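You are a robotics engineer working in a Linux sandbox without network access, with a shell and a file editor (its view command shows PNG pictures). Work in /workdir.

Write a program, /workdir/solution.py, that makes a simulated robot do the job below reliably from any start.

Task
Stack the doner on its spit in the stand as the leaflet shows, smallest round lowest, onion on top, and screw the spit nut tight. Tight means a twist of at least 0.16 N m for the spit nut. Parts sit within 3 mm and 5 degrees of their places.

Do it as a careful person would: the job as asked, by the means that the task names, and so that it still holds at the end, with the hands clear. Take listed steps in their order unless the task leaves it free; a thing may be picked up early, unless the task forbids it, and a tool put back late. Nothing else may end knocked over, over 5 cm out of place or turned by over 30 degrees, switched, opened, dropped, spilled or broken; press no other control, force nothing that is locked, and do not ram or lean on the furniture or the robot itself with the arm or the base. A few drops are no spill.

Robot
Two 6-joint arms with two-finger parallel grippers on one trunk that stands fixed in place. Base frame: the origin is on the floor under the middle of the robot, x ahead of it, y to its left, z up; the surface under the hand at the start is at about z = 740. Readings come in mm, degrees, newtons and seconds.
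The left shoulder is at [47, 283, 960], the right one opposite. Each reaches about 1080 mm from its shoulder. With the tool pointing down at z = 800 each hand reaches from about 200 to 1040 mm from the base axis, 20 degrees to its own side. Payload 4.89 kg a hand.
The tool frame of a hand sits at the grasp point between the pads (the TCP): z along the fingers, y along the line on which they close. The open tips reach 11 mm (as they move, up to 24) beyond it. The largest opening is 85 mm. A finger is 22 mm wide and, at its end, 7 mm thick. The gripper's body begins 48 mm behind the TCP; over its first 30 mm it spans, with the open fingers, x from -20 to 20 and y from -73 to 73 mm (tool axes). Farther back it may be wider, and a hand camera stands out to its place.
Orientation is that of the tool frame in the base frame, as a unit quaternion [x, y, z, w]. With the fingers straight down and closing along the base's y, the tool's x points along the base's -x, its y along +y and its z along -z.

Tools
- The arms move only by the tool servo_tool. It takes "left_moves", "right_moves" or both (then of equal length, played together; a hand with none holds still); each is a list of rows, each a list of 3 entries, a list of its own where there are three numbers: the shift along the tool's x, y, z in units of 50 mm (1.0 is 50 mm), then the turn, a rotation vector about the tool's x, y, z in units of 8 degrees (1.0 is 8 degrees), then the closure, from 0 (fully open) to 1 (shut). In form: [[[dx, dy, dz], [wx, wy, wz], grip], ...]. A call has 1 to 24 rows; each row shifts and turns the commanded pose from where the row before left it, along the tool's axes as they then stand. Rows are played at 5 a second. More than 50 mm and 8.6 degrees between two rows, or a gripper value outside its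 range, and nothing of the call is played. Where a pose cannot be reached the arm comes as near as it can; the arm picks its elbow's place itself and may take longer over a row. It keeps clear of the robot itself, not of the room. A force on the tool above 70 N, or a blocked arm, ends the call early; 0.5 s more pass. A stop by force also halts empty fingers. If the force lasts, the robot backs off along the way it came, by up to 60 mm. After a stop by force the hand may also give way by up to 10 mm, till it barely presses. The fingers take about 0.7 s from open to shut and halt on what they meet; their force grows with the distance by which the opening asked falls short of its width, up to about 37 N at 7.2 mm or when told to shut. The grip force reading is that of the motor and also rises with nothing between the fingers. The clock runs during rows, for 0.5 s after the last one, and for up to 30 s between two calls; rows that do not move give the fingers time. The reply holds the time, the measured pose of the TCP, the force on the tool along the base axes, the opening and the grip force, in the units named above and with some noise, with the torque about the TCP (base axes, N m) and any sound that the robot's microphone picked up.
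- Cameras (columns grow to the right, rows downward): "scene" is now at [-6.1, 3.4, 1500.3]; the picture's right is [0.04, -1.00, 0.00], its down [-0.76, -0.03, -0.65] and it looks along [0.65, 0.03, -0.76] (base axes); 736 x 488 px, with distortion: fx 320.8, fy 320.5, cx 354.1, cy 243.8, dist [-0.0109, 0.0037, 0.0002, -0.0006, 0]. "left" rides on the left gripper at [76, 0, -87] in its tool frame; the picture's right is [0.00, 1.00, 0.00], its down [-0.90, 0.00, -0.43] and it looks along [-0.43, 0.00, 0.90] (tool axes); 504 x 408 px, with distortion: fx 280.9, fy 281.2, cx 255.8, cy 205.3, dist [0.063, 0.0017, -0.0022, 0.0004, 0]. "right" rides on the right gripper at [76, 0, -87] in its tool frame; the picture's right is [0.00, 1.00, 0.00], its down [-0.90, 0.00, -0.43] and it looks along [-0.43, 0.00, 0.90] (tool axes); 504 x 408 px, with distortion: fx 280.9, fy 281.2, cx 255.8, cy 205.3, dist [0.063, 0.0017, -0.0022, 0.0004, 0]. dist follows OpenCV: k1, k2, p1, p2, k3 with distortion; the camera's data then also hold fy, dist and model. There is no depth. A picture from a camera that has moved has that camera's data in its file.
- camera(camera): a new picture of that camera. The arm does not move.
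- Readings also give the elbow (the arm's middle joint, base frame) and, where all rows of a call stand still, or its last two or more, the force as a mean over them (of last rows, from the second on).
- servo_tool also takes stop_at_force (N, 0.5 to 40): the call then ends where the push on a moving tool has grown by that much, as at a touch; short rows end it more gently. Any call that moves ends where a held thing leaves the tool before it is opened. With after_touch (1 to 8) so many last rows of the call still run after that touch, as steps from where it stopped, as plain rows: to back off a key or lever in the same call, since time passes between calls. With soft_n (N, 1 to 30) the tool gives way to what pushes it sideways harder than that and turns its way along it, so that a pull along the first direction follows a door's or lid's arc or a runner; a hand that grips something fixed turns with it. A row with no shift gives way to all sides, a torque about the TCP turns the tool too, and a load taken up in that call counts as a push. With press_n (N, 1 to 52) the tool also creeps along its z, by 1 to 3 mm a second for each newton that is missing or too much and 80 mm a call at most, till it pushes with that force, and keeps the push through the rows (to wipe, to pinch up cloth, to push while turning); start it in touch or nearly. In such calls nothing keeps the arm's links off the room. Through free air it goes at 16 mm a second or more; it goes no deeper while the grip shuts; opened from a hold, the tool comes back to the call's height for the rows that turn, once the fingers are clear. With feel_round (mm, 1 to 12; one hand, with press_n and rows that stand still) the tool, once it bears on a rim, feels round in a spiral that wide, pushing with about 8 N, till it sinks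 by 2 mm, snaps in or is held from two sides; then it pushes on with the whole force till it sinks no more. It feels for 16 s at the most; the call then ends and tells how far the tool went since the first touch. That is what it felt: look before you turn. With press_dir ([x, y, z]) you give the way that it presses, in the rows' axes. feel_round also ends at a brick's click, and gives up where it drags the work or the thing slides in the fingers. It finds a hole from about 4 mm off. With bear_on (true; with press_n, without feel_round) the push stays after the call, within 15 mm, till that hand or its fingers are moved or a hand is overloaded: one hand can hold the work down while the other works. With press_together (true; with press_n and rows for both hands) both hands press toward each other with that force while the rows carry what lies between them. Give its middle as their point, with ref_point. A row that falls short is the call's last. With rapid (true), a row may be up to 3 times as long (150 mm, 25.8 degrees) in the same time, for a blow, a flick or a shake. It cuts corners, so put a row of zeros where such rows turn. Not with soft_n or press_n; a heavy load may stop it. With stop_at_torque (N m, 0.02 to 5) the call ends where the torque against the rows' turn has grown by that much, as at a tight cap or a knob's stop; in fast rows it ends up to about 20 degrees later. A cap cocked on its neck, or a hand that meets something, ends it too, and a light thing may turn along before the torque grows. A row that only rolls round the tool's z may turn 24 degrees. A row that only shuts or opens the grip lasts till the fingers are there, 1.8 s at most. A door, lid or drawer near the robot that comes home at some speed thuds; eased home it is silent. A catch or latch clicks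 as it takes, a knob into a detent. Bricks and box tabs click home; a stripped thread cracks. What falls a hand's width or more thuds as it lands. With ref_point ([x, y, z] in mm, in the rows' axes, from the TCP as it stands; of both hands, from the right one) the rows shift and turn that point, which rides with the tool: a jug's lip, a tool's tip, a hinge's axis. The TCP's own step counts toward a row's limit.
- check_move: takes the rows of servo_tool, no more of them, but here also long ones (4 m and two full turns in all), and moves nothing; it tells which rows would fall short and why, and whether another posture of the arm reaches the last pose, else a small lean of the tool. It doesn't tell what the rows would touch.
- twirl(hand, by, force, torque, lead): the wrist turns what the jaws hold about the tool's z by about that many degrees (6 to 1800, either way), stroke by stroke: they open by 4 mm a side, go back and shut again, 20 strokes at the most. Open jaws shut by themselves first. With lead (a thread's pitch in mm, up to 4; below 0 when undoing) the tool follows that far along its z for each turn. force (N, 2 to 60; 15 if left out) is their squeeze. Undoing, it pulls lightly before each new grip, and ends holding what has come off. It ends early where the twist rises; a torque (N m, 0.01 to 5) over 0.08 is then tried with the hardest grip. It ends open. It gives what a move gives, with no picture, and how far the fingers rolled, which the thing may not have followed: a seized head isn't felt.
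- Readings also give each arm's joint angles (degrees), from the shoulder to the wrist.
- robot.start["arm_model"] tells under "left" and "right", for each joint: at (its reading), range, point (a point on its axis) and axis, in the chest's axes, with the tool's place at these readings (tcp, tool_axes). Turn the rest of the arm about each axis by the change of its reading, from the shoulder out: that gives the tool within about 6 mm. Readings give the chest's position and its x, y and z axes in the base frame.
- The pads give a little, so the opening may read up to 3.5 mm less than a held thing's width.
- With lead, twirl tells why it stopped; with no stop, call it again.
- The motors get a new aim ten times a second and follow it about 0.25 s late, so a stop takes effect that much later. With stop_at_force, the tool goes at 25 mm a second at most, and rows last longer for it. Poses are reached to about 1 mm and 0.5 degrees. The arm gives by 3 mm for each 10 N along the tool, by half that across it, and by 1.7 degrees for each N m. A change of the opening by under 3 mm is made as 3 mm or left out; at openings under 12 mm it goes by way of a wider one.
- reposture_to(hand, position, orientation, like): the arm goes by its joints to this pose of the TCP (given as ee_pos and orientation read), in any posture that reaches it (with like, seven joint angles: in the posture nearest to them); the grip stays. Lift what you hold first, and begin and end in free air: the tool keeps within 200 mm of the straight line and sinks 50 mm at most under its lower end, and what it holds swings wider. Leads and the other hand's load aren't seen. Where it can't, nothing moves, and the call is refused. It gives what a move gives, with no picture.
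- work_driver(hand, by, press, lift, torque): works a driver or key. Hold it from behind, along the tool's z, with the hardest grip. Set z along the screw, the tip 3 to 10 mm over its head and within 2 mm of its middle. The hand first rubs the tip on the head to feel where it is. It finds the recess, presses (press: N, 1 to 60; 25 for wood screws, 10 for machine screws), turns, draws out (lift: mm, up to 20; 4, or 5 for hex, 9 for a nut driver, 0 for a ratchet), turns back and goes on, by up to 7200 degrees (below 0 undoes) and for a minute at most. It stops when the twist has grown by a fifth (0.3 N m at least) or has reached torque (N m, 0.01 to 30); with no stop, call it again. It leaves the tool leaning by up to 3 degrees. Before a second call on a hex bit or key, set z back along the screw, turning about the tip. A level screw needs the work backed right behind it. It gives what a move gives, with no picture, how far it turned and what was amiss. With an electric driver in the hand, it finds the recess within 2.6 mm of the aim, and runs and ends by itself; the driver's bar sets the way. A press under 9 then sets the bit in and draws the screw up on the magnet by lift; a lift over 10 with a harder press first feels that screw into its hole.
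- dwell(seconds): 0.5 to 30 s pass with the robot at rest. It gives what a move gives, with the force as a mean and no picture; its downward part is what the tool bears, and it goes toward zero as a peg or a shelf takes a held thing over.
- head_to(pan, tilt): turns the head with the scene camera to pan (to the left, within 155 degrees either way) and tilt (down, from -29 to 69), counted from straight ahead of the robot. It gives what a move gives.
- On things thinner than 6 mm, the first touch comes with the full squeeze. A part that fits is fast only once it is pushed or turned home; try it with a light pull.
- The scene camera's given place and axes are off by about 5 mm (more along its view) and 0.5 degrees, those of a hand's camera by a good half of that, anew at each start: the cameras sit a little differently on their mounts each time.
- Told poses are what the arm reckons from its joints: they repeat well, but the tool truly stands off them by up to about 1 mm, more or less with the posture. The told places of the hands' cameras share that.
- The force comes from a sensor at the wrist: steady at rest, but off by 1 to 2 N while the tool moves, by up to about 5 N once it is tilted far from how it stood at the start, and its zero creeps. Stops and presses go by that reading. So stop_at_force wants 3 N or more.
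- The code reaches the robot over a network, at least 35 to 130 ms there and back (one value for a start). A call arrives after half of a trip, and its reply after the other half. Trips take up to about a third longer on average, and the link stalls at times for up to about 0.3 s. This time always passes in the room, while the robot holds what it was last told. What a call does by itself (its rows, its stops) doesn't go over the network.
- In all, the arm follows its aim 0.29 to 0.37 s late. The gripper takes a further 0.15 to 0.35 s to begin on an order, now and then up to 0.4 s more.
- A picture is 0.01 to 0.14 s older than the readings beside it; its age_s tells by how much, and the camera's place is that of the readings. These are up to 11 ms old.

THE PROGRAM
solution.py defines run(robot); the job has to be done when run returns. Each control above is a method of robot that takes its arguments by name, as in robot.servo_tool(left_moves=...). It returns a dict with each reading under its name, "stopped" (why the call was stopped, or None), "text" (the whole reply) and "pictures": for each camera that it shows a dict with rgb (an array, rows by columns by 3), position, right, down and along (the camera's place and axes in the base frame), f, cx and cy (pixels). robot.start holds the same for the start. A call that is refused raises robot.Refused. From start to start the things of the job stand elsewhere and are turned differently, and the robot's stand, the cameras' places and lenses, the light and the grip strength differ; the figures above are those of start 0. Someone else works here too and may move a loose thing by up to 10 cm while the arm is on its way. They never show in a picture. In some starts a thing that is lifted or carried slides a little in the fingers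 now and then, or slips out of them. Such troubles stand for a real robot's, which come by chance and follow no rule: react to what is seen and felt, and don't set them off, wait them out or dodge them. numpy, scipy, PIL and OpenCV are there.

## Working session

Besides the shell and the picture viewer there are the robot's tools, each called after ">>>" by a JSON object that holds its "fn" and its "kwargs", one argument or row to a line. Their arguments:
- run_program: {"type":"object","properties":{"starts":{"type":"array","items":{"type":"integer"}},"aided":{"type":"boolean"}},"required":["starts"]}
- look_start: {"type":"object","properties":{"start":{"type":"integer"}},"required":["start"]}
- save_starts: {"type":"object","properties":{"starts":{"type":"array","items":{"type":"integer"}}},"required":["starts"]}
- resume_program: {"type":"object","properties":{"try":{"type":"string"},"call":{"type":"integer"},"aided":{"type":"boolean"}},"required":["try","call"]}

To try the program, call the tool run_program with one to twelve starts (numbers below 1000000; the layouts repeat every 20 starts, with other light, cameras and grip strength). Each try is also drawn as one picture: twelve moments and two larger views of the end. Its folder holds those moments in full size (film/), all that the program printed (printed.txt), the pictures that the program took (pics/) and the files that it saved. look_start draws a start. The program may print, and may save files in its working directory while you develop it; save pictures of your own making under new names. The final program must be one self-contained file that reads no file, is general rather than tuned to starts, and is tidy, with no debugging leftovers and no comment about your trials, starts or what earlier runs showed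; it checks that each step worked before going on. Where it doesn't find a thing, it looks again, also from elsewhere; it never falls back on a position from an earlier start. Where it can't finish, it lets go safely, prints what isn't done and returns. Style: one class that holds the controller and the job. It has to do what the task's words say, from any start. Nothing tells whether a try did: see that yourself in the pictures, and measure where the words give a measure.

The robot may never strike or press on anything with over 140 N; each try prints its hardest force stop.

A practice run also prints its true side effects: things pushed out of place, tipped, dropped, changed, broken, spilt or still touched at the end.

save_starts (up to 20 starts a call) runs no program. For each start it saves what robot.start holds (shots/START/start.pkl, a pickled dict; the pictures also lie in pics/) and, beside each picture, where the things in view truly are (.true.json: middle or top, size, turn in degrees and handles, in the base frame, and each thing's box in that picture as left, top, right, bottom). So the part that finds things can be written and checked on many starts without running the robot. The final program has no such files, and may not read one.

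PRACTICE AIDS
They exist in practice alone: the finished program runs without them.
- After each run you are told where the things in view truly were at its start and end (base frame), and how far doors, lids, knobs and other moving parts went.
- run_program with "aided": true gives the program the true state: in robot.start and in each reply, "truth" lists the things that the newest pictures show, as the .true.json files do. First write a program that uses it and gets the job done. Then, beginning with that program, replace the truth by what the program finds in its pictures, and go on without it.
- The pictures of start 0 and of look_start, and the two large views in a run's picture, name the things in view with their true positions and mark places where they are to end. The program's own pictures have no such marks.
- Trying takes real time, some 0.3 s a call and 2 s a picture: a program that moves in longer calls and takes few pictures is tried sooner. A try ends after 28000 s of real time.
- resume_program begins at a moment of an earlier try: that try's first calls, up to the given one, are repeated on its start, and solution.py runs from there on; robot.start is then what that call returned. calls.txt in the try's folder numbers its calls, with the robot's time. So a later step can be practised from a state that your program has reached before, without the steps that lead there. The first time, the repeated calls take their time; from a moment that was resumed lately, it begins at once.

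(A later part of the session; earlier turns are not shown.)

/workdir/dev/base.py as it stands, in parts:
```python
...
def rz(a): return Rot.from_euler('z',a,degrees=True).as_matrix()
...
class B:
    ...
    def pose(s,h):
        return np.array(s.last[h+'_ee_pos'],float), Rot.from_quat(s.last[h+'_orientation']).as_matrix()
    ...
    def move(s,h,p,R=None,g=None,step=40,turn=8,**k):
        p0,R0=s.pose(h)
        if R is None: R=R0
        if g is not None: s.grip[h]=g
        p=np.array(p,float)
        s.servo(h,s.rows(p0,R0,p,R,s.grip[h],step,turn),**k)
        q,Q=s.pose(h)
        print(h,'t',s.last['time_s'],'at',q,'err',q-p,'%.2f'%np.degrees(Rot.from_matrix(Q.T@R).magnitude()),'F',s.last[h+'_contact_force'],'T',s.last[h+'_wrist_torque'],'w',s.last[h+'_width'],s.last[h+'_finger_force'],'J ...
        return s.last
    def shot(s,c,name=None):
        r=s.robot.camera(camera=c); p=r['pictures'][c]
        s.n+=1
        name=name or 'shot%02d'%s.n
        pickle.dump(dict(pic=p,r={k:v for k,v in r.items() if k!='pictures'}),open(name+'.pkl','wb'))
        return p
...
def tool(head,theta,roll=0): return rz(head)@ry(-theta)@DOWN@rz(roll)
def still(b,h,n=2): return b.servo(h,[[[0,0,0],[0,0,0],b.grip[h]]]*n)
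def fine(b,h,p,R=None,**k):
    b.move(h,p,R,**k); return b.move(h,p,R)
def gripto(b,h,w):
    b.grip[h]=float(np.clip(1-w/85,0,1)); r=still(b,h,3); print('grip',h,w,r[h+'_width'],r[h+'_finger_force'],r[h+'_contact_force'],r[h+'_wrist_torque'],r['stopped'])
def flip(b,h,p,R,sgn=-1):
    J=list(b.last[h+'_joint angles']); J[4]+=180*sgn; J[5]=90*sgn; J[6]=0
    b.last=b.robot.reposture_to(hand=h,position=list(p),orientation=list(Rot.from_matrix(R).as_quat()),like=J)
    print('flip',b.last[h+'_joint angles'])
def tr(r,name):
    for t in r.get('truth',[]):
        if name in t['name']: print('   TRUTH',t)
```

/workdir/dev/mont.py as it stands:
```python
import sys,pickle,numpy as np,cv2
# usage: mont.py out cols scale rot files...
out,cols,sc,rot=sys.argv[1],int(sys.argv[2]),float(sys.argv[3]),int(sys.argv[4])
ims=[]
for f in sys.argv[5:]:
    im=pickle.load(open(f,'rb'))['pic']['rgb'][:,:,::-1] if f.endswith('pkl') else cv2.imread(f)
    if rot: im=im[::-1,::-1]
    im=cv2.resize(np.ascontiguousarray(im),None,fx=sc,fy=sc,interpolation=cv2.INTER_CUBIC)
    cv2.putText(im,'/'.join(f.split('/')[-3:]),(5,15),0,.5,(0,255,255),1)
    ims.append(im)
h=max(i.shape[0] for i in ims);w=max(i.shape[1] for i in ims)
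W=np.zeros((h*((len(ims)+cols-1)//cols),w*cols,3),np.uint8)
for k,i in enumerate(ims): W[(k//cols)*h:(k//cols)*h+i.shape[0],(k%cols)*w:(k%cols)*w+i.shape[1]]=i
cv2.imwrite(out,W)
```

>>> {"fn": "run_program", "kwargs": {
  "starts": [3],
  "aided": true
}}

```text
start 3: the program ran to its end; ended at 58 s after 45 calls; force stops 0; side effects: none; picture: runs/005_start3/film.png
truly, at the start (base frame, mm): doner spit middle [498.0, -2.0, 768.0], turned 90.0 degrees; spit plate middle [647.0, 191.0, 795.0], turned 0.0 degrees; small lamb round middle [647.0, 315.0, 789.0], turned 0.0 degrees; small chicken round middle [649.0, -317.0, 795.0], turned 0.0 degrees; medium lamb round middle [648.0, -193.0, 801.0], turned 0.0 degrees; medium chicken round middle [647.0, 377.0, 807.0], turned 0.0 degrees; large lamb round middle [647.0, 253.0, 813.0], turned 0.0 degrees; large chicken round middle [649.0, -255.0, 819.0], turned 0.0 degrees; cored onion half middle [525.0, -369.0, 753.0], turned 94.0 degrees; spit nut middle [579.0, -134.0, 754.0], turned -151.0 degrees; leaflet middle [923.0, -1.0, 873.0], turned -71.0 degrees
truly, at the end (base frame, mm): doner spit middle [678.0, 7.0, 865.0], turned -90.0 degrees; spit plate middle [647.0, 191.0, 795.0], turned 0.0 degrees; small lamb round middle [647.0, 315.0, 789.0], turned 0.0 degrees; small chicken round middle [649.0, -317.0, 795.0], turned 0.0 degrees; medium lamb round middle [648.0, -193.0, 801.0], turned 0.0 degrees; medium chicken round middle [647.0, 377.0, 807.0], turned 0.0 degrees; large lamb round middle [647.0, 253.0, 813.0], turned 0.0 degrees; large chicken round middle [649.0, -255.0, 819.0], turned 0.0 degrees; cored onion half middle [525.0, -369.0, 753.0], turned 94.0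 degrees; spit nut middle [579.0, -134.0, 754.0], turned -151.0 degrees
t [676.9  17.9 909.6] err [-0.87  0.11 -0.4 ] 0.13 F [-0.1, 6.8, -0.9] T [-0.18, 0.04, 0.05] w 12.0 25.0 J [5.3, 37.8, 0.0, 98.2, 145.5, 30.3, -78.9]
left t 35.1 at [678.1  17.7 903.5] err [ 0.33 -0.09  0.5 ] 0.13 F [-0.2, 7.2, -0.8] T [-0.18, 0.03, 0.05] w 12.0 24.9 J [5.4, 38.5, 0.0, 98.1, 146.1, 30.4, -78.9]
left t 36.1 at [678.   17.4 896.1] err [ 0.23 -0.39  0.1 ] 0.13 F [-0.4, 6.7, -0.5] T [-0.11, 0.01, 0.08] w 12.0 24.8 J [5.4, 39.3, 0.0, 98.2, 147.0, 30.4, -78.8]
left t 37.1 at [677.9  17.7 888.5] err [ 0.13 -0.09 -0.5 ] 0.26 F [-0.7, 6.4, -1.4] T [-0.28, 0.09, 0.05] w 12.0 24.7 J [5.4, 39.9, 0.0, 98.3, 147.9, 30.7, -79.0]
left t 38.3 at [677.8  17.8 882. ] err [0.03 0.01 0.  ] 0.40 F [-0.6, 7.4, -1.0] T [-0.13, 0.05, 0.08] w 12.0 24.3 J [5.4, 40.6, 0.0, 98.5, 148.8, 30.7, -79.0]
left t 39.3 at [678.2  18.1 874.8] err [ 0.43  0.31 -0.2 ] 0.64 F [0.2, 6.8, -0.9] T [-0.14, 0.01, 0.06] w 12.0 24.8 J [5.3, 41.5, 0.0, 98.1, 147.9, 30.1, -80.0]
left t 40.3 at [677.4  17.7 870.7] err [-0.37 -0.09  2.7 ] 0.38 F [-1.1, 7.1, 6.3] T [-0.17, 0.09, 0.1] w 12.0 24.5 J [5.3, 41.9, 0.0, 98.6, 150.1, 30.1, -78.9]
grip left 40 40.8 0.0 [-0.4, 6.4, 2.3] [-0.17, 0.02, 0.08] None
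   TRUTH {'name': 'doner spit', 'centre': [678.0, 7.0, 865.0], 'size': [36.0, 36.0, 234.0], 'yaw': -90.0, 'tilt': 0, 'foot_top_z': [748.0, 982.0]}
   TRUTH {'name': 'spit plate', 'centre': [647.0, 191.0, 795.0], 'size': [100.0, 100.0, 4.0], 'yaw': 0.0, 'tilt': 90, 'foot_top_z': [736.0, 854.0]}
   TRUTH {'name': 'spit nut', 'centre': [579.0, -134.0, 754.0], 'size': [42.0, 42.0, 28.0], 'yaw': -151.0, 'tilt': 0, 'foot_top_z': [740.0, 767.0]}
left t 43.9 at [676.5  69.3 898.3] err [-0.65 -0.36 -2.4 ] 0.36 F [0.2, 6.4, 1.6] T [-0.26, 0.05, -0.02] w 40.8 0.1 J [0.7, 36.0, 0.0, 101.0, 138.8, 30.1, -88.1]
right t 45.3 at [547.5 -52.9 939.8] err [-0.47  0.07 -0.2 ] 0.09 F [1.2, 0.7, -0.5] T [0.11, -0.03, -0.06] w 85.2 0.1 J [29.9, 16.5, 0.0, 116.8, 27.8, -104.0, 3.9]
right t 47.9 at [ 549.2 -392.9 1041.6] err [0.25 0.07 1.6 ] 0.31 F [1.5, 0.4, -0.1] T [0.06, 0.09, -0.06] w 85.2 0.0 J [-23.2, -9.3, 0.0, 118.9, -12.7, -69.8, -12.3]
left t 49.8 at [ 576.4  207.5 1059.5] err [-0.82  0.39 -0.5 ] 0.30 F [0.3, 6.8, 2.5] T [-0.17, 0.06, -0.04] w 40.8 0.0 J [-14.7, 6.5, 0.0, 108.0, 91.5, 33.1, -116.9]
left t 53.1 at [ 547.9  307.2 1039.6] err [ 0.96  0.18 -0.4 ] 0.31 F [1.3, -1.7, 1.3] T [0.11, 0.31, 0.16] w 40.8 0.0 J [-4.2, -8.4, 0.0, 140.4, 182.0, 86.7, -2.5]
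flip [-4.2, -6.8, 0.0, 116.9, -9.8, -86.6, -2.2]
```

```bash
cd /workdir; R=runs/005_start3; cut -c1-170 $R/printed.txt | sed -n 6,26p; python3 dev/mont.py v/a.png 4 0.9 0 $R/spit_{pre,grasp,over,over2,side,side2,done,side4}.pkl; tail -3 $R/calls.txt
```

```text
left t 9.9 at [498.3 -48.3 997.8] err [ 0.17 -0.3   0.13] 0.18 F [0.5, -4.0, 0.2] T [0.44, 0.09, 0.02] w 40.1 0.1 J [42.9, 34.9, 0.0, 64.6, 77.9, 111.5, -43.0]
left t 11.7 at [497.8 -37.8 829.8] err [-0.3   0.2  -0.55] 0.09 F [0.3, -4.2, 0.2] T [0.47, 0.07, 0.01] w 40.1 0.1 J [42.2, 41.9, 0.0, 78.8, 99.3, 111.7, -43.5]
left t 12.6 at [497.9 -38.  830.1] err [-0.2  -0.   -0.25] 0.12 F [0.3, -4.1, 0.3] T [0.44, 0.07, 0.02] w 40.1 0.1 J [42.2, 41.9, 0.0, 78.8, 99.4, 111.7, -43.6]
left t 13.7 at [499.1  -8.1 778.5] err [ 1.08 -0.1   0.11] 0.34 F [1.1, -4.2, 0.6] T [0.42, 0.14, 0.08] w 40.1 0.0 J [40.4, 43.3, 0.0, 85.6, 108.5, 112.6, -45.2]
left t 14.7 at [497.4  -8.2 779. ] err [-0.62 -0.2   0.61] 0.42 F [0.3, -3.6, 0.1] T [0.4, 0.05, 0.01] w 40.1 0.1 J [40.3, 43.0, 0.0, 86.0, 108.7, 112.0, -45.6]
grip left 0 12.0 25.0 [0.4, -4.1, 0.4] [0.47, 0.09, 0.04] None
left t 17.7 at [498.3  -8.4 818. ] err [ 0.28 -0.4  -0.39] 0.23 F [0.9, -3.5, -3.6] T [0.36, 0.13, 0.03] w 12.0 24.8 J [40.5, 40.2, 0.0, 84.3, 103.7, 112.4, -45.2]
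[0.7, -4.1, -3.1]
left t 20.9 at [497.8  -7.4 978.4] err [-0.22  0.6   0.01] 0.23 F [0.8, -4.2, -3.7] T [0.45, 0.11, 0.03] w 12.0 25.0 J [40.4, 30.8, 0.0, 74.3, 84.3, 112.4, -45.3]
left t 24.9 at [678.4  17.6 979.6] err [ 0.63 -0.19  1.6 ] 0.53 F [0.0, 6.9, -0.8] T [-0.18, 0.06, 0.01] w 12.0 24.7 J [5.4, 31.6, 0.0, 96.1, 137.9, 30.5, -78.7]
left t 26.0 at [677.5  18.1 937.3] err [-0.27  0.31 -0.7 ] 0.14 F [0.0, 6.7, -1.1] T [-0.2, 0.05, 0.04] w 12.0 24.8 J [5.4, 35.2, 0.0, 97.5, 142.5, 30.5, -78.7]
left t 26.9 at [677.7  18.  937.7] err [-0.07  0.21 -0.3 ] 0.14 F [-0.1, 6.9, -1.0] T [-0.2, 0.05, 0.04] w 12.0 24.8 J [5.4, 35.2, 0.0, 97.5, 142.4, 30.5, -78.7]
   TRUTH {'name': 'doner spit', 'centre': [678.0, 7.0, 932.0], 'size': [36.0, 36.0, 234.0], 'yaw': -90.0, 'tilt': 0, 'foot_top_z': [815.0, 1049.0]}
   TRUTH {'name': 'spit plate', 'centre': [647.0, 191.0, 795.0], 'size': [100.0, 100.0, 4.0], 'yaw': 0.0, 'tilt': 90, 'foot_top_z': [736.0, 854.0]}
   TRUTH {'name': 'spit nut', 'centre': [579.0, -134.0, 754.0], 'size': [42.0, 42.0, 28.0], 'yaw': -151.0, 'tilt': 0, 'foot_top_z': [740.0, 767.0]}
right t 29.5 at [548.  -52.7 939.8] err [ 0.03  0.27 -0.2 ] 0.21 F [1.1, 0.5, -0.2] T [0.11, -0.01, -0.01] w 85.2 0.1 J [30.0, 16.6, 0.0, 116.7, 27.9, -104.5, 4.1]
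right t 30.8 at [567.5 -13.  830.2] err [-0.36 -0.08  0.2 ] 0.16 F [1.5, 0.4, 0.8] T [0.11, 0.11, 0.01] w 85.2 0.0 J [36.2, 37.6, 0.0, 114.6, 56.7, -115.8, 2.4]
left t 31.8 at [678.1  17.5 918.1] err [ 0.33 -0.29  0.1 ] 0.41 F [0.0, 6.9, -1.1] T [-0.2, 0.04, 0.04] w 12.0 24.7 J [5.4, 37.0, 0.0, 97.6, 143.6, 30.5, -79.6]
left t 32.9 at [677.8  17.9 917.7] err [ 0.03  0.11 -0.3 ] 0.24 F [-0.8, 7.0, -0.7] T [-0.16, -0.01, 0.12] w 12.0 24.5 J [5.3, 37.1, 0.0, 97.9, 144.6, 30.3, -78.9]
left t 34.0 at [676.9  17.9 909.6] err [-0.87  0.11 -0.4 ] 0.13 F [-0.1, 6.8, -0.9] T [-0.18, 0.04, 0.05] w 12.0 25.0 J [5.3, 37.8, 0.0, 98.2, 145.5, 30.3, -78.9]
left t 35.1 at [678.1  17.7 903.5] err [ 0.33 -0.09  0.5 ] 0.13 F [-0.2, 7.2, -0.8] T [-0.18, 0.03, 0.05] w 12.0 24.9 J [5.4, 38.5, 0.0, 98.1, 146.1, 30.4, -78.9]
43 49.8 s servo_tool
44 53.1 s servo_tool
45 57.7 s reposture_to
```

View /workdir/v/a.png

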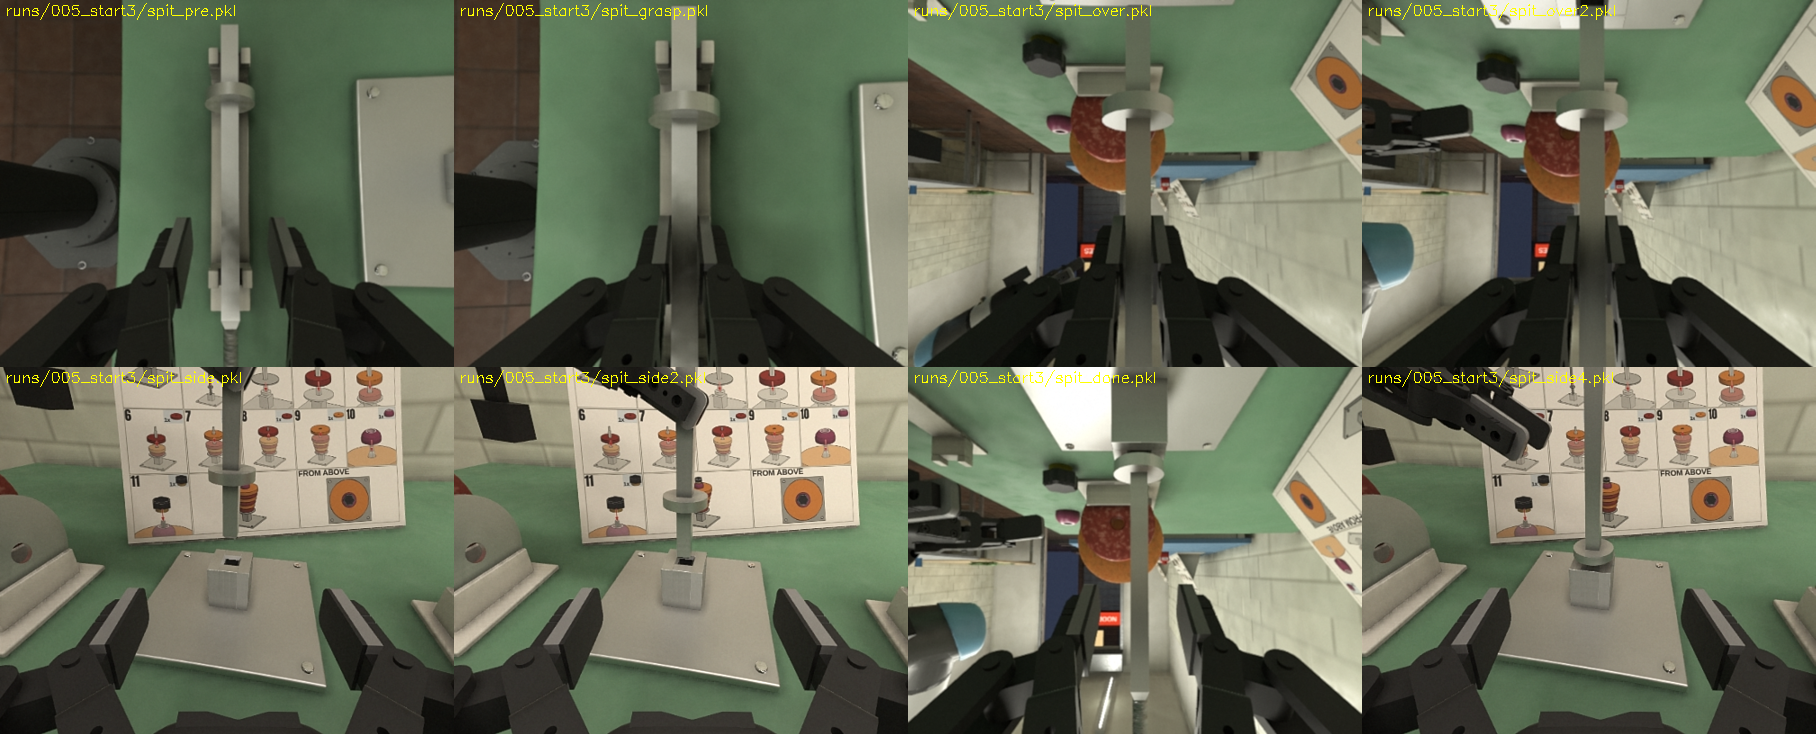

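```bash
cd /workdir; cat dev/base.py > solution.py; cat >> solution.py <<'E'
def run(robot):
    b=B(robot); b.grip={'left':.5,'right':0}
    yaw=0;Z=rz(0); o=np.array([677.8,7.4,740])
    top=802
    for name,h,y,r,th,theta,d in(('plate','left',191,50,4,70,4),('small lamb','left',315,44,22,75,2),('small chicken','right',-317,50,22,75,2),('medium lamb','right',-193,56,22,65,6),('medium chicken','left',377,62,22,60,8),('large lamb','left',253,68,22,45,12),('large chicken','right',-255,74,22,45,12)):
        print('=====',name); n=name.replace(' ','_')
        sg=1 if h=='left' else -1
        c=np.array([647.8,y,745+r]); R=tool(yaw,theta,180); g=c-R[:,2]*(r-d)
        b.move(h,g-R[:,2]*70+[0,0,150],R,g=1-(th+9)/85)
        fine(b,h,g-R[:,2]*60,R); b.shot(h,n+'_pre')
        b.move(h,g-R[:,2]*28,R)
        b.move(h,g,R,stop_at_force=6); gripto(b,h,0); b.shot(h,n+'_grasp')
        b.move(h,g+[0,0,35],R,step=10); print(still(b,h,3)[h+'_contact_force'])
        b.move(h,[g[0]-20,g[1],1040],R,step=25)
        R2=tool(yaw-sg*35,90,180+sg*90)
        p=o+[0,0,275]-R2[:,2]*(r-d)
        b.move(h,p+[0,0,20],R2,step=25,turn=6); fine(b,h,p,R2); b.shot(h,n+'_over'); tr(b.robot.camera(camera='scene'),name)
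        p[2]=940; r_=b.move(h,p,R2,stop_at_force=6)
        if not r_['stopped']:
            p[2]=top+th/2+8; b.move(h,p,R2,stop_at_force=6)
        still(b,h,3); print(b.last[h+'_contact_force'],b.last[h+'_wrist_torque']); tr(b.robot.camera(camera='scene'),name)
        q=b.pose(h)[0]; b.move(h,q+[0,0,5],R2); gripto(b,h,th+10); b.shot(h,n+'_open')
        b.move(h,q+[0,0,5]-R2[:,2]*50,R2,step=8); print(b.last['text'][-200:] if 'ound' in b.last['text'] else '')
        b.shot(h,n+'_done'); tr(b.robot.camera(camera='scene'),name)
        top+=th
        q=b.pose(h)[0]; b.move(h,[q[0]-20,q[1],1040],R2)
        b.move(h,o+Z@[-150,sg*300,300],tool(yaw,60,180))
E
```

```text
(no output)
```

>>> {"fn": "resume_program", "kwargs": {
  "try": "runs/005_start3",
  "call": 45,
  "aided": true
}}

```text
start 3: the program ran to its end; ended at 329 s after 196 calls; force stops 0; side effects: none; picture: runs/006_start3/film.png
truly, at the start (base frame, mm): doner spit middle [498.0, -2.0, 768.0], turned 90.0 degrees; spit plate middle [647.0, 191.0, 795.0], turned 0.0 degrees; small lamb round middle [647.0, 315.0, 789.0], turned 0.0 degrees; small chicken round middle [649.0, -317.0, 795.0], turned 0.0 degrees; medium lamb round middle [648.0, -193.0, 801.0], turned 0.0 degrees; medium chicken round middle [647.0, 377.0, 807.0], turned 0.0 degrees; large lamb round middle [647.0, 253.0, 813.0], turned 0.0 degrees; large chicken round middle [649.0, -255.0, 819.0], turned 0.0 degrees; cored onion half middle [525.0, -369.0, 753.0], turned 94.0 degrees; spit nut middle [579.0, -134.0, 754.0], turned -151.0 degrees; leaflet middle [923.0, -1.0, 873.0], turned -71.0 degrees
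truly, at the end (base frame, mm): doner spit middle [678.0, 7.0, 865.0], turned -90.0 degrees; spit plate middle [679.0, 7.0, 806.0], turned 25.0 degrees; small lamb round middle [680.0, 7.0, 819.0], turned 32.0 degrees; small chicken round middle [679.0, 6.0, 841.0], turned -29.0 degrees; medium lamb round middle [678.0, 7.0, 863.0], turned -22.0 degrees; medium chicken round middle [679.0, 8.0, 885.0], turned 19.0 degrees; large lamb round middle [678.0, 9.0, 907.0], turned 0.0 degrees; large chicken round middle [677.0, 7.0, 929.0], turned -1.0 degrees; cored onion half middle [525.0, -369.0, 753.0], turned 94.0 degrees; spit nut middle [579.0, -134.0, 754.0], turned -151.0 degrees
5, 0.3, -3.9] T [0.05, 0.3, -0.02] w 20.4 24.9 J [4.9, 18.4, 0.0, 106.3, -10.6, -93.7, 3.0]
[1.5, 0.2, -4.0]
right t 306.3 at [ 583.5 -255.5 1039.8] err [-0.46 -0.5  -0.2 ] 0.12 F [1.6, 0.3, -4.8] T [0.05, 0.22, -0.03] w 20.4 25.1 J [4.8, 7.6, 0.0, 97.1, -30.3, -93.3, 3.3]
right t 311.2 at [ 628.   -28.  1036.9] err [0.99 0.16 1.9 ] 0.24 F [0.9, 0.0, -3.7] T [-0.01, 0.2, 0.09] w 20.9 24.7 J [17.1, 15.3, 0.0, 111.2, 36.7, -72.2, -89.7]
right t 312.1 at [ 626.8  -28.4 1014.7] err [-0.21 -0.24 -0.3 ] 0.43 F [1.4, 0.4, -4.0] T [0.0, 0.19, 0.07] w 20.9 24.7 J [17.1, 17.2, 0.0, 112.8, 40.2, -72.3, -89.7]
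right t 313.1 at [ 626.7  -28.4 1014.9] err [-0.31 -0.24 -0.1 ] 0.40 F [0.9, 0.0, -3.6] T [-0.03, 0.24, 0.08] w 20.9 24.7 J [16.8, 17.2, 0.0, 112.8, 40.1, -71.5, -90.0]
   TRUTH {'name': 'large chicken round', 'centre': [677.0, 8.0, 1014.0], 'size': [148.0, 148.0, 22.0], 'yaw': 1.0, 'tilt': 0, 'foot_top_z': [1003.0, 1026.0]}
right t 316.9 at [627.1 -28.7 941.2] err [ 0.09 -0.54  1.2 ] 0.45 F [-1.3, -0.5, 1.6] T [-0.06, 0.3, -0.02] w 20.4 25.0 J [17.0, 24.8, 0.0, 115.8, 50.4, -72.1, -90.4]
STOP stopped in row 1 (right hand): the force on the tool changed by as much as was asked; the commanded pose now lies on the row's line, as far along as the tool got
right t 317.9 at [626.3 -28.9 941.3] err [-0.71 -0.74  6.3 ] 0.18 F [-0.8, -1.1, 1.2] T [0.0, 0.22, 0.13] w 20.4 24.5 J [17.0, 24.8, 0.0, 116.0, 50.7, -72.1, -90.2]
[-0.2, -0.5, 0.7] [-0.05, 0.27, 0.03]
   TRUTH {'name': 'large chicken round', 'centre': [677.0, 7.0, 940.0], 'size': [148.0, 148.0, 22.0], 'yaw': 1.0, 'tilt': 1, 'foot_top_z': [928.0, 953.0]}
right t 320.2 at [627.7 -27.5 945.6] err [ 1.2  1.1 -0.7] 0.32 F [0.9, 0.6, -3.9] T [0.0, 0.18, -0.02] w 20.9 25.0 J [17.1, 24.5, 0.0, 115.6, 50.1, -72.3, -90.2]
grip right 32 31.9 0.2 [-0.5, -1.0, 3.1] [0.07, 0.18, 0.07] None
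right t 324.1 at [585.7 -57.2 944.5] err [ 0.16  0.08 -1.8 ] 0.25 F [1.8, 1.0, 0.0] T [0.13, 0.03, 0.02] w 32.4 0.0 J [14.7, 19.5, 0.0, 124.3, 53.7, -69.8, -90.2]

   TRUTH {'name': 'large chicken round', 'centre': [677.0, 7.0, 929.0], 'size': [148.0, 148.0, 22.0], 'yaw': -1.0, 'tilt': 0, 'foot_top_z': [918.0, 940.0]}
right t 325.5 at [ 565.3  -58.3 1040. ] err [-0.4 -1.1  0. ] 0.31 F [0.7, 0.4, -0.3] T [0.15, -0.03, 0.0] w 32.4 0.0 J [15.2, 6.4, 0.0, 121.9, 38.5, -70.0, -89.8]
right t 329.0 at [ 527.5 -292.4 1040.4] err [-0.3  0.2  0.4] 0.28 F [1.5, 0.6, -0.3] T [0.06, 0.06, -0.08] w 32.4 0.0 J [-1.3, -8.6, 0.0, 118.2, -10.7, -88.9, -0.7]
```

```bash
cd /workdir; R=runs/006_start3; sed -e 's/ J \[.*//' -e 's/ err / e/' -e "s/'size.*'yaw/yaw/" -e 's/STOP.*/STOP/' $R/printed.txt | grep -v '^$' | head -48; python3 dev/mont.py v/a.png 4 0.9 0 $R/plate_{pre,grasp,over,done}.pkl $R/small_lamb_{grasp,over,open,done}.pkl $R/large_chicken_{pre,over,open,done}.pkl
```

```text
===== plate
left t 59.3 at [538.9 190.2 984.9] e[ 0.1  -0.8   0.23] 0.26 F [1.1, -1.9, 2.4] T [0.03, 0.43, 0.24] w 12.7 0.0
left t 60.8 at [548.  191.3 831.5] e[-0.19  0.3   0.25] 0.33 F [1.3, -2.1, 3.0] T [0.04, 0.52, 0.26] w 12.7 0.0
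left t 61.8 at [547.9 190.7 830.4] e[-0.29 -0.3  -0.85] 0.20 F [1.3, -1.5, 2.7] T [0.01, 0.47, 0.21] w 12.7 0.1
left t 62.8 at [578.6 190.6 821. ] e[ 0.34 -0.4   0.69] 0.34 F [1.0, -1.6, 2.2] T [0.01, 0.39, 0.2] w 12.7 0.0
left t 64.6 at [605.1 191.6 810.8] e[0.53 0.6  0.07] 0.20 F [0.7, -1.6, 3.0] T [0.01, 0.48, 0.2] w 12.7 0.0
grip left 0 4.1 21.9 [1.4, -1.6, 3.0] [0.01, 0.41, 0.22] None
left t 67.9 at [603.4 190.6 845.3] e[-1.17 -0.4  -0.43] 0.26 F [1.9, -1.9, 0.4] T [0.04, 0.6, 0.22] w 4.1 22.3
[1.8, -2.2, 0.1]
left t 71.5 at [ 584.8  191.9 1040. ] e[0.23 0.9  0.  ] 0.33 F [1.4, -2.4, -0.2] T [0.04, 0.5, 0.29] w 4.1 21.7
left t 75.8 at [ 640.9   33.4 1034.5] e[ 0.78 -0.38 -0.5 ] 0.20 F [0.2, 2.7, 1.9] T [0.35, 0.66, -0.32] w 4.1 21.7
left t 76.8 at [ 639.8   33.4 1015.4] e[-0.32 -0.38  0.4 ] 0.20 F [0.9, 3.0, 1.9] T [0.34, 0.65, -0.39] w 4.1 22.4
left t 77.7 at [ 640.6   34.3 1014.7] e[ 0.48  0.52 -0.3 ] 0.29 F [0.7, 2.7, 1.9] T [0.33, 0.65, -0.35] w 4.1 22.2
   TRUTH {'name': 'spit plate', 'centre': [678.0, 10.0, 1015.0], yaw': 24.0, 'tilt': 179, 'foot_top_z': [1012.0, 1018.0]}
left t 81.5 at [639.4  33.7 940.3] e[-0.72 -0.08  0.3 ] 0.29 F [0.6, 2.7, 2.0] T [0.35, 0.66, -0.36] w 4.1 22.4
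left t 87.3 at [640.4  33.7 811.7] e[ 0.28 -0.08 -0.3 ] 0.24 F [0.1, 2.2, 2.0] T [0.34, 0.66, -0.28] w 4.1 22.2
[0.5, 2.4, 2.1] [0.34, 0.67, -0.32]
   TRUTH {'name': 'spit plate', 'centre': [678.0, 9.0, 812.0], yaw': 24.0, 'tilt': 180, 'foot_top_z': [809.0, 814.0]}
left t 89.6 at [640.5  33.8 816.5] e[ 0.2  0.1 -0.1] 0.32 F [0.6, 2.7, 1.4] T [0.3, 0.58, -0.39] w 4.1 22.0
grip left 14 13.9 0.3 [-0.1, 3.1, 3.0] [0.26, 0.54, -0.36] None
left t 93.9 at [599.1  61.9 817.1] e[-0.24 -0.48  0.5 ] 0.18 F [0.6, 2.9, 4.0] T [0.26, 0.52, -0.36] w 13.9 0.1
   TRUTH {'name': 'spit plate', 'centre': [677.0, 8.0, 806.0], yaw': 24.0, 'tilt': 180, 'foot_top_z': [804.0, 808.0]}
left t 95.9 at [ 578.1   62.4 1039.5] e[-1.   0.5 -0.5] 0.32 F [1.2, 2.7, 4.0] T [0.25, 0.52, -0.39] w 13.9 0.0
left t 99.4 at [ 529.   307.7 1039. ] e[ 1.2  0.3 -1. ] 0.30 F [1.2, -2.0, 2.5] T [0.09, 0.43, 0.25] w 13.9 0.1
===== small lamb
left t 101.2 at [539.7 315.1 967.6] e[ 0.08  0.1  -0.39] 0.47 F [1.6, -2.5, 3.1] T [0.01, 0.54, 0.34] w 30.7 0.1
left t 102.7 at [549.  315.2 815.5] e[-0.28  0.2   0.1 ] 0.31 F [1.5, -2.6, 3.2] T [0.01, 0.56, 0.35] w 30.7 0.1
left t 103.6 at [550.  315.3 815.6] e[0.72 0.3  0.2 ] 0.55 F [1.5, -2.1, 3.0] T [0.01, 0.53, 0.27] w 30.7 0.0
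left t 104.6 at [580.2 314.5 807.1] e[ 0.01 -0.5  -0.02] 0.12 F [0.6, -2.3, 3.2] T [0.0, 0.52, 0.31] w 30.7 0.0
left t 106.4 at [606.7 315.  799.9] e[-0.53  0.    0.03] 0.12 F [0.9, -2.1, 3.0] T [0.01, 0.5, 0.27] w 30.7 0.1
grip left 0 20.4 25.1 [0.8, -2.2, 2.9] [0.04, 0.48, 0.32] None
left t 109.8 at [607.  315.2 835.3] e[-0.23  0.2   0.43] 0.26 F [1.0, -1.7, 1.5] T [-0.01, 0.52, 0.21] w 20.4 25.1
[1.3, -1.9, 1.7]
left t 113.6 at [ 587.6  314.5 1039.5] e[ 0.37 -0.5  -0.5 ] 0.26 F [1.3, -1.9, 1.1] T [0.0, 0.48, 0.24] w 20.4 25.1
left t 117.8 at [ 643.2   31.1 1035.6] e[-0.2  -0.39  0.6 ] 0.20 F [0.6, 2.9, 3.3] T [0.33, 0.65, -0.38] w 20.4 24.8
left t 118.7 at [ 643.4   32.2 1014.6] e[ 0.    0.71 -0.4 ] 0.20 F [1.4, 2.6, 3.2] T [0.33, 0.62, -0.38] w 20.4 24.7
left t 119.6 at [ 643.4   31.3 1015.5] e[ 0.   -0.19  0.5 ] 0.55 F [0.7, 2.3, 3.2] T [0.33, 0.63, -0.31] w 20.4 24.9
   TRUTH {'name': 'small lamb round', 'centre': [678.0, 7.0, 1016.0], yaw': 29.0, 'tilt': 179, 'foot_top_z': [1004.0, 1028.0]}
left t 123.4 at [643.6  31.  940. ] e[ 0.2  -0.49  0.  ] 0.46 F [1.2, 2.8, 3.4] T [0.33, 0.67, -0.4] w 20.4 24.5
STOP
left t 128.8 at [643.3  31.3 830.3] e[-0.1  -0.19  5.3 ] 0.32 F [2.5, 2.5, 6.5] T [0.29, 0.55, -0.48] w 20.4 24.2
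[2.8, 2.6, 7.0] [0.33, 0.61, -0.45]
   TRUTH {'name': 'small lamb round', 'centre': [678.0, 8.0, 831.0], yaw': 29.0, 'tilt': 180, 'foot_top_z': [819.0, 842.0]}
left t 131.1 at [642.2  31.5 835.5] e[-1.   0.2  0.3] 0.61 F [0.6, 2.6, 2.7] T [0.27, 0.54, -0.34] w 20.4 24.6
grip left 32 31.7 0.2 [0.1, 3.0, 6.7] [0.28, 0.52, -0.34] None
left t 134.8 at [601.4  59.3 834.1] e[-0.84 -0.68 -1.1 ] 0.24 F [1.4, 2.5, 4.5] T [0.3, 0.59, -0.37] w 32.4 0.1
   TRUTH {'name': 'small lamb round', 'centre': [677.0, 7.0, 819.0], yaw': 31.0, 'tilt': 180, 'foot_top_z': [808.0, 830.0]}
left t 136.8 at [ 580.2   60.7 1040. ] e[-1.2  1.4  0. ] 0.26 F [0.6, 2.9, 4.6] T [0.3, 0.6, -0.4] w 31.9 0.0
```

View /workdir/v/a.png

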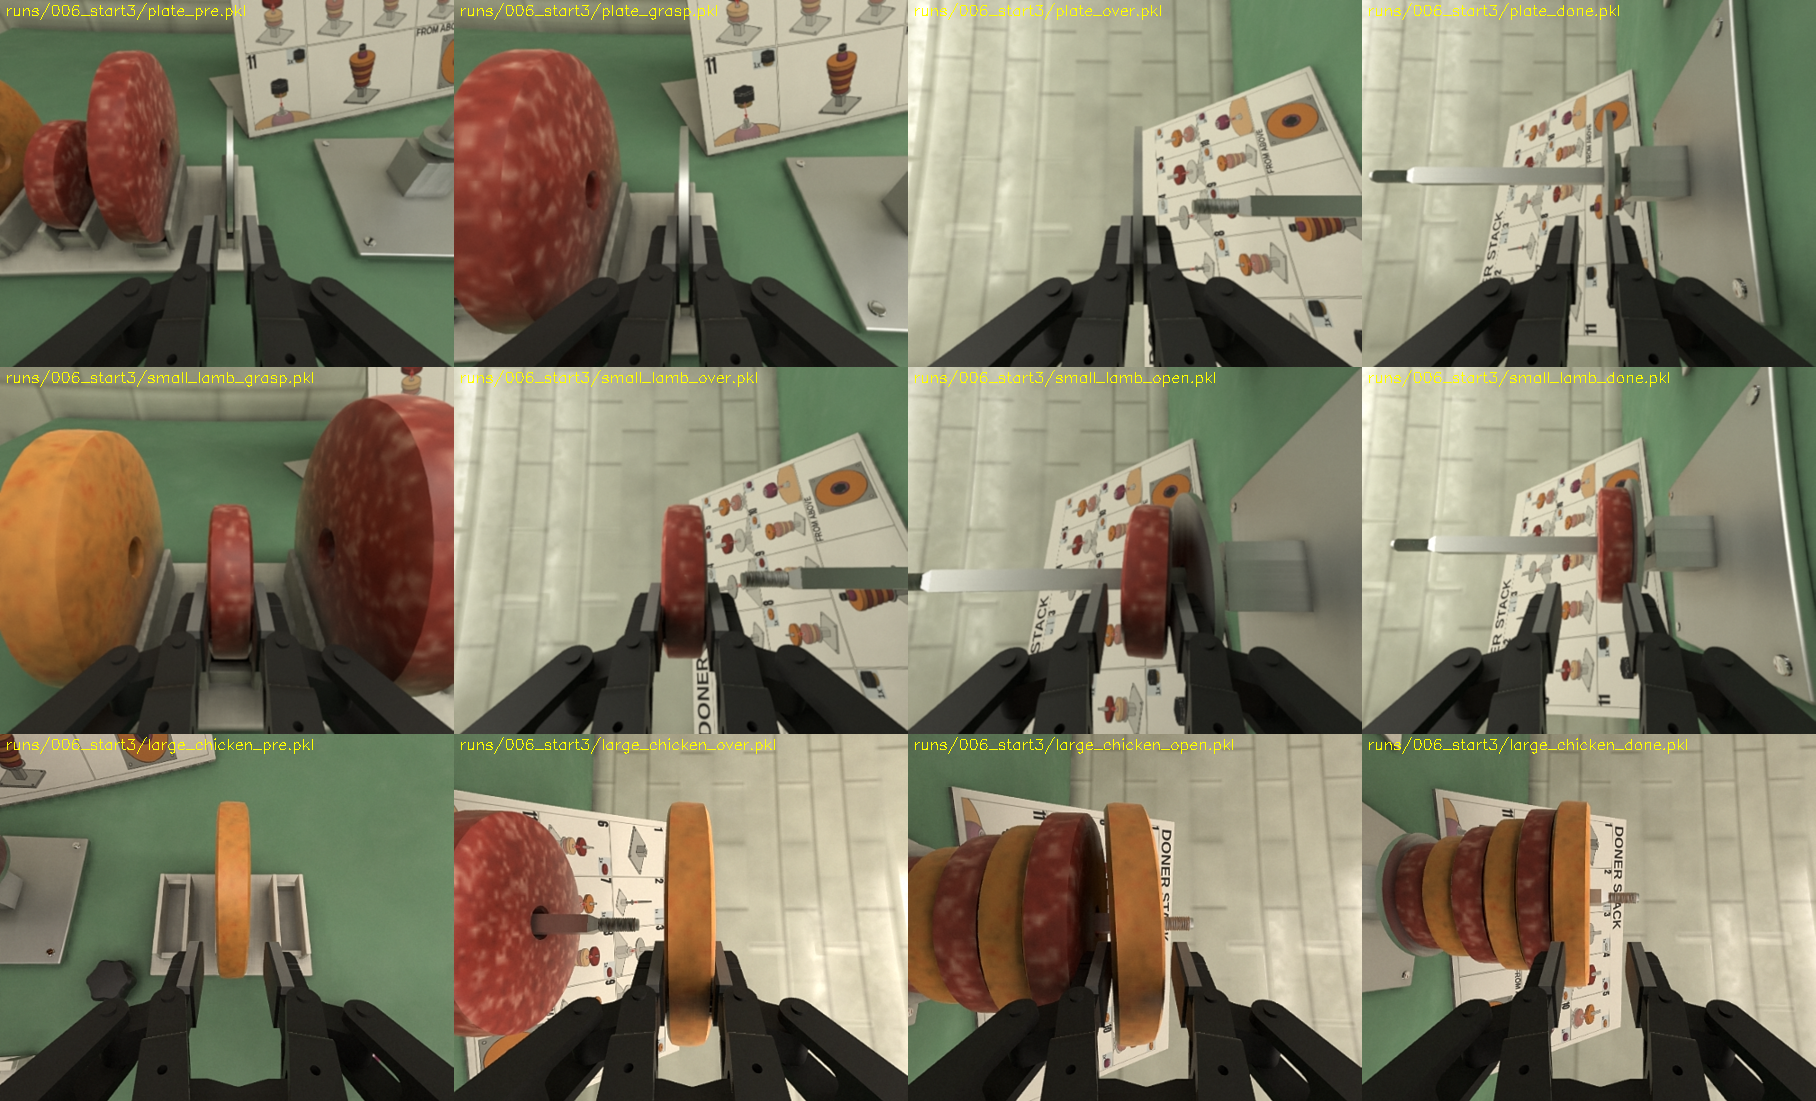

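```bash
cd /workdir; cat dev/base.py > solution.py; cat >> solution.py <<'E'
def say(r): print('   TEXT',[l for l in r['text'].split('\n') if not l.startswith(('left','chest','head','right_elbow','right_ori'))])
def run(robot):
    b=B(robot); b.grip={'left':.5,'right':0}
    yaw=0;Z=rz(0); o=np.array([677.8,7.4,740]); h='right'
    b.move('left',o+Z@[-180,300,300],tool(yaw,60,180))
    flip(b,h,o+Z@[-150,-300,300],tool(yaw,50),+1)
    R=tool(0,0); c=np.array([525,-369,740.])
    b.move(h,c+[0,0,200],R,g=1-72/85); b.move(h,c+[0,0,90],R); b.shot(h,'onion_pre')
    b.move(h,c+[0,0,50],R); b.move(h,c+[0,0,22],R,stop_at_force=6); gripto(b,h,50); b.shot(h,'onion_grasp')
    b.move(h,c+[0,0,60],R,step=15); print(still(b,h,3)[h+'_contact_force'])
    b.move(h,c+[0,0,300],R,step=30)
    b.move(h,o+[0,0,300],R,step=30); fine(b,h,o+[0,0,272],R); b.shot(h,'onion_over'); tr(robot.camera(camera='scene'),'onion')
    b.move('left',o+Z@[-110,60,260],tool(-25,90,180)); b.shot('left','onion_side')
    b.move(h,o+[0,0,219],R,stop_at_force=5); b.shot('left','onion_side2'); gripto(b,h,72)
    b.move(h,o+[0,0,300],R); b.shot(h,'onion_done'); tr(robot.camera(camera='scene'),'onion')
    c=np.array([579,-134,740.]); R=tool(-151+120+0,0)
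    b.move(h,c+[0,0,300],R,g=1-56/85); b.move(h,c+[0,0,100],R); b.shot(h,'nut_pre')
    b.move(h,c+[0,0,55],R); b.move(h,c+[0,0,29],R,stop_at_force=6); gripto(b,h,0); b.shot(h,'nut_grasp')
    b.move(h,c+[0,0,70],R,step=15); print(still(b,h,3)[h+'_contact_force'])
    b.move(h,c+[0,0,310],R,step=30); R=tool(0,0)
    b.move(h,o+[0,0,310],R,step=30); fine(b,h,o+[0,0,280],R); b.shot(h,'nut_over'); b.shot('left','nut_side'); tr(robot.camera(camera='scene'),'nut')
    b.move(h,o+[0,0,260],R,stop_at_force=4); b.shot('left','nut_side2'); tr(robot.camera(camera='scene'),'nut')
    b.last=robot.servo_tool(right_moves=[[[0,0,0],[0,0,0],1]]*5,press_n=5); say(b.last)
    b.last=robot.twirl(hand=h,by=360,force=15,torque=.25,lead=1.5); say(b.last); b.shot('left','nut_side3'); tr(robot.camera(camera='scene'),'nut')
    b.last=robot.twirl(hand=h,by=720,force=15,torque=.25,lead=1.5); say(b.last); b.shot('left','nut_side4'); tr(robot.camera(camera='scene'),'nut')
E
```

```text
(no output)
```

>>> {"fn": "resume_program", "kwargs": {
  "try": "runs/006_start3",
  "call": 196,
  "aided": true
}}

```text
start 3: the program ran to its end; ended at 411 s after 51 calls; force stops 0; side effects: none; picture: runs/007_start3/film.png
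truly, at the start (base frame, mm): doner spit middle [498.0, -2.0, 768.0], turned 90.0 degrees; spit plate middle [647.0, 191.0, 795.0], turned 0.0 degrees; small lamb round middle [647.0, 315.0, 789.0], turned 0.0 degrees; small chicken round middle [649.0, -317.0, 795.0], turned 0.0 degrees; medium lamb round middle [648.0, -193.0, 801.0], turned 0.0 degrees; medium chicken round middle [647.0, 377.0, 807.0], turned 0.0 degrees; large lamb round middle [647.0, 253.0, 813.0], turned 0.0 degrees; large chicken round middle [649.0, -255.0, 819.0], turned 0.0 degrees; cored onion half middle [525.0, -369.0, 753.0], turned 94.0 degrees; spit nut middle [579.0, -134.0, 754.0], turned -151.0 degrees; leaflet middle [923.0, -1.0, 873.0], turned -71.0 degrees
truly, at the end (base frame, mm): doner spit middle [678.0, 7.0, 865.0], turned -93.0 degrees; spit plate middle [678.0, 8.0, 806.0], turned 21.0 degrees; small lamb round middle [678.0, 7.0, 819.0], turned 27.0 degrees; small chicken round middle [678.0, 7.0, 841.0], turned -34.0 degrees; medium lamb round middle [677.0, 7.0, 863.0], turned -26.0 degrees; medium chicken round middle [677.0, 8.0, 885.0], turned 14.0 degrees; large lamb round middle [566.0, 144.0, 771.0], turned 40.0 degrees; large chicken round middle [649.0, -255.0, 819.0], turned 0.0 degrees; cored onion half middle [677.0, 8.0, 909.0], turned 93.0 degrees; spit nut middle [678.0, 7.0, 986.0], turned -120.0 degrees; leaflet middle [923.0, -1.0, 873.0], turned -71.0 degrees
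25.0 J [15.9, 12.9, 0.0, 89.0, 101.7, 89.9, 46.9]
right t 319.0 at [ 676.9    7.8 1049.4] err [-0.9  0.4 -0.6] 0.47 F [0.8, -0.7, -0.7] T [0.1, 0.09, 0.01] w 42.0 24.5 J [24.5, 35.5, 0.0, 56.7, 92.3, 90.3, 24.2]
right t 319.9 at [ 678.8    6.7 1020.5] err [ 1.  -0.7  0.5] 0.34 F [0.4, -0.6, -0.3] T [0.07, 0.07, 0.02] w 42.0 25.1 J [24.4, 35.9, 0.0, 60.2, 96.3, 90.2, 24.6]
right t 320.8 at [ 677.8    7.9 1019.6] err [ 0.   0.5 -0.4] 0.56 F [0.6, -0.7, -0.4] T [0.09, 0.07, 0.01] w 42.0 25.1 J [24.3, 36.0, 0.0, 60.2, 96.1, 89.6, 24.5]
   TRUTH {'name': 'spit nut', 'centre': [678.0, 8.0, 1004.0], 'size': [42.0, 42.0, 28.0], 'yaw': -120.0, 'tilt': 1, 'foot_top_z': [990.0, 1018.0]}
STOP stopped in row 1 (right hand): the force on the tool changed by as much as was asked; the commanded pose now lies on the row's line, as far along as the tool got
right t 322.6 at [ 678.     7.3 1006.1] err [ 0.2 -0.1  6.1] 0.38 F [0.6, 0.0, 0.4] T [-0.03, -0.05, 0.01] w 42.0 24.8 J [24.4, 36.3, 0.0, 61.6, 97.8, 90.0, 24.1]
   TRUTH {'name': 'spit nut', 'centre': [678.0, 7.0, 991.0], 'size': [42.0, 42.0, 28.0], 'yaw': -120.0, 'tilt': 0, 'foot_top_z': [977.0, 1004.0]}
   TEXT ['time_s: 324.4', 'right_ee_pos: [677.9, 7.3, 1006.1]', 'right_contact_force: [1.2, 0.1, 4.9]', 'right_mean force: [1.26, 0.11, 3.62]', 'right_wrist_torque: [-0.1, 0.14, 0.02]', 'right_width: 42.0', 'right_finger_force: 24.5', 'right_joint angles: [24.4, 36.3, 0.0, 61.6, 97.8, 90.1, 24.1]', "right joints allow a turn about the tool's z of: [150.0, -200.0]"]
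   TEXT ['time_s: 354.6', 'right_ee_pos: [678.5, 7.4, 1005.0]', 'right_contact_force: [0.5, -0.4, 0.0]', 'right_mean force: [0.55, -0.44, -0.05]', 'right_wrist_torque: [0.06, 0.08, -0.01]', 'right_width: 63.1', 'right_finger_force: 0.1', 'right_joint angles: [24.4, 36.4, 0.0, 61.7, 98.0, 90.1, 23.9]', 'fingers rolled: 360.0', 'strokes: 4']
   TRUTH {'name': 'spit nut', 'centre': [678.0, 7.0, 989.0], 'size': [42.0, 42.0, 28.0], 'yaw': -120.0, 'tilt': 0, 'foot_top_z': [975.0, 1003.0]}
   TEXT ['time_s: 411.1', 'right_ee_pos: [678.6, 6.8, 1002.6]', 'right_contact_force: [1.3, 0.0, 0.1]', 'right_mean force: [1.17, 0.03, 0.05]', 'right_wrist_torque: [0.01, 0.18, 0.0]', 'right_width: 63.1', 'right_finger_force: 0.1', 'right_joint angles: [24.3, 36.5, 0.0, 61.9, 98.1, 90.0, 23.8]', 'fingers rolled: 720.0', 'strokes: 6']
   TRUTH {'name': 'spit nut', 'centre': [678.0, 7.0, 986.0], 'size': [42.0, 42.0, 28.0], 'yaw': -120.0, 'tilt': 0, 'foot_top_z': [972.0, 1000.0]}
```

```bash
cd /workdir; R=runs/007_start3; sed -e 's/ J \[.*//' -e 's/ err / e/' -e "s/'size.*'yaw/yaw/" -e 's/STOP.*/STOP/' $R/printed.txt | grep -E "grip|^\[|TRUTH|STOP" -A1 | head -30 | cut -c1-150; python3 dev/mont.py v/a.png 4 0.9 0 $R/onion_{pre,over,side,done}.pkl $R/nut_{pre,over,side,side4}.pkl
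```

```text
grip right 50 52.3 7.5 [0.6, 0.0, 0.4] [0.02, 0.07, 0.02] None
right t 286.0 at [ 525.1 -369.2  799.8] e[ 0.1 -0.2 -0.2] 0.49 F [0.6, -0.3, -0.8] T [0.04, 0.09, -0.01] w 52.3 7.2
[0.3, -0.2, -0.5]
right t 289.8 at [ 524.4 -369.7 1039.5] e[-0.6 -0.7 -0.5] 0.16 F [0.5, -0.7, -0.9] T [0.1, 0.06, -0.02] w 52.3 7.6
--
   TRUTH {'name': 'cored onion half', 'centre': [678.0, 8.0, 1003.0], yaw': 94.0, 'tilt': 1, 'foot_top_z': [989.0, 1016.0]}
left t 297.5 at [567.3  67.3 999.2] e[-0.5 -0.1 -0.8] 0.41 F [1.1, 1.5, 4.1] T [0.17, 0.59, -0.26] w 42.5 0.0
--
grip right 72 72.7 0.0 [1.0, 0.0, 0.2] [0.0, 0.15, 0.01] None
right t 303.5 at [ 677.6    7.7 1039.7] e[-0.2  0.3 -0.3] 0.34 F [0.5, -0.4, 0.2] T [0.06, 0.07, 0.0] w 72.7 0.1
   TRUTH {'name': 'cored onion half', 'centre': [677.0, 7.0, 909.0], yaw': 96.0, 'tilt': 0, 'foot_top_z': [896.0, 922.0]}
right t 305.4 at [ 579.  -134.2 1039.8] e[ 0.  -0.2 -0.2] 0.34 F [0.7, -0.6, -0.2] T [0.07, 0.09, 0.0] w 55.7 0.1
--
grip right 0 42.0 24.8 [0.2, -0.9, -0.5] [0.12, 0.04, 0.02] None
right t 313.3 at [ 578.9 -134.2  809.8] e[-0.1 -0.2 -0.2] 0.36 F [-0.1, -0.2, 0.0] T [0.03, -0.01, -0.01] w 42.0 24.6
[-0.2, -0.1, 0.0]
right t 317.1 at [ 579.  -133.  1050.5] e[0.  1.  0.5] 0.25 F [0.5, -0.2, -0.7] T [0.04, 0.06, 0.0] w 42.0 25.0
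--
   TRUTH {'name': 'spit nut', 'centre': [678.0, 8.0, 1004.0], yaw': -120.0, 'tilt': 1, 'foot_top_z': [990.0, 1018.0]}
STOP
right t 322.6 at [ 678.     7.3 1006.1] e[ 0.2 -0.1  6.1] 0.38 F [0.6, 0.0, 0.4] T [-0.03, -0.05, 0.01] w 42.0 24.8
   TRUTH {'name': 'spit nut', 'centre': [678.0, 7.0, 991.0], yaw': -120.0, 'tilt': 0, 'foot_top_z': [977.0, 1004.0]}
   TEXT ['time_s: 324.4', 'right_ee_pos: [677.9, 7.3, 1006.1]', 'right_contact_force: [1.2, 0.1, 4.9]', 'right_mean force: [1.26, 0.11, 3.62]', 'right
--
   TRUTH {'name': 'spit nut', 'centre': [678.0, 7.0, 989.0], yaw': -120.0, 'tilt': 0, 'foot_top_z': [975.0, 1003.0]}
   TEXT ['time_s: 411.1', 'right_ee_pos: [678.6, 6.8, 1002.6]', 'right_contact_force: [1.3, 0.0, 0.1]', 'right_mean force: [1.17, 0.03, 0.05]', 'right
   TRUTH {'name': 'spit nut', 'centre': [678.0, 7.0, 986.0], yaw': -120.0, 'tilt': 0, 'foot_top_z': [972.0, 1000.0]}
```

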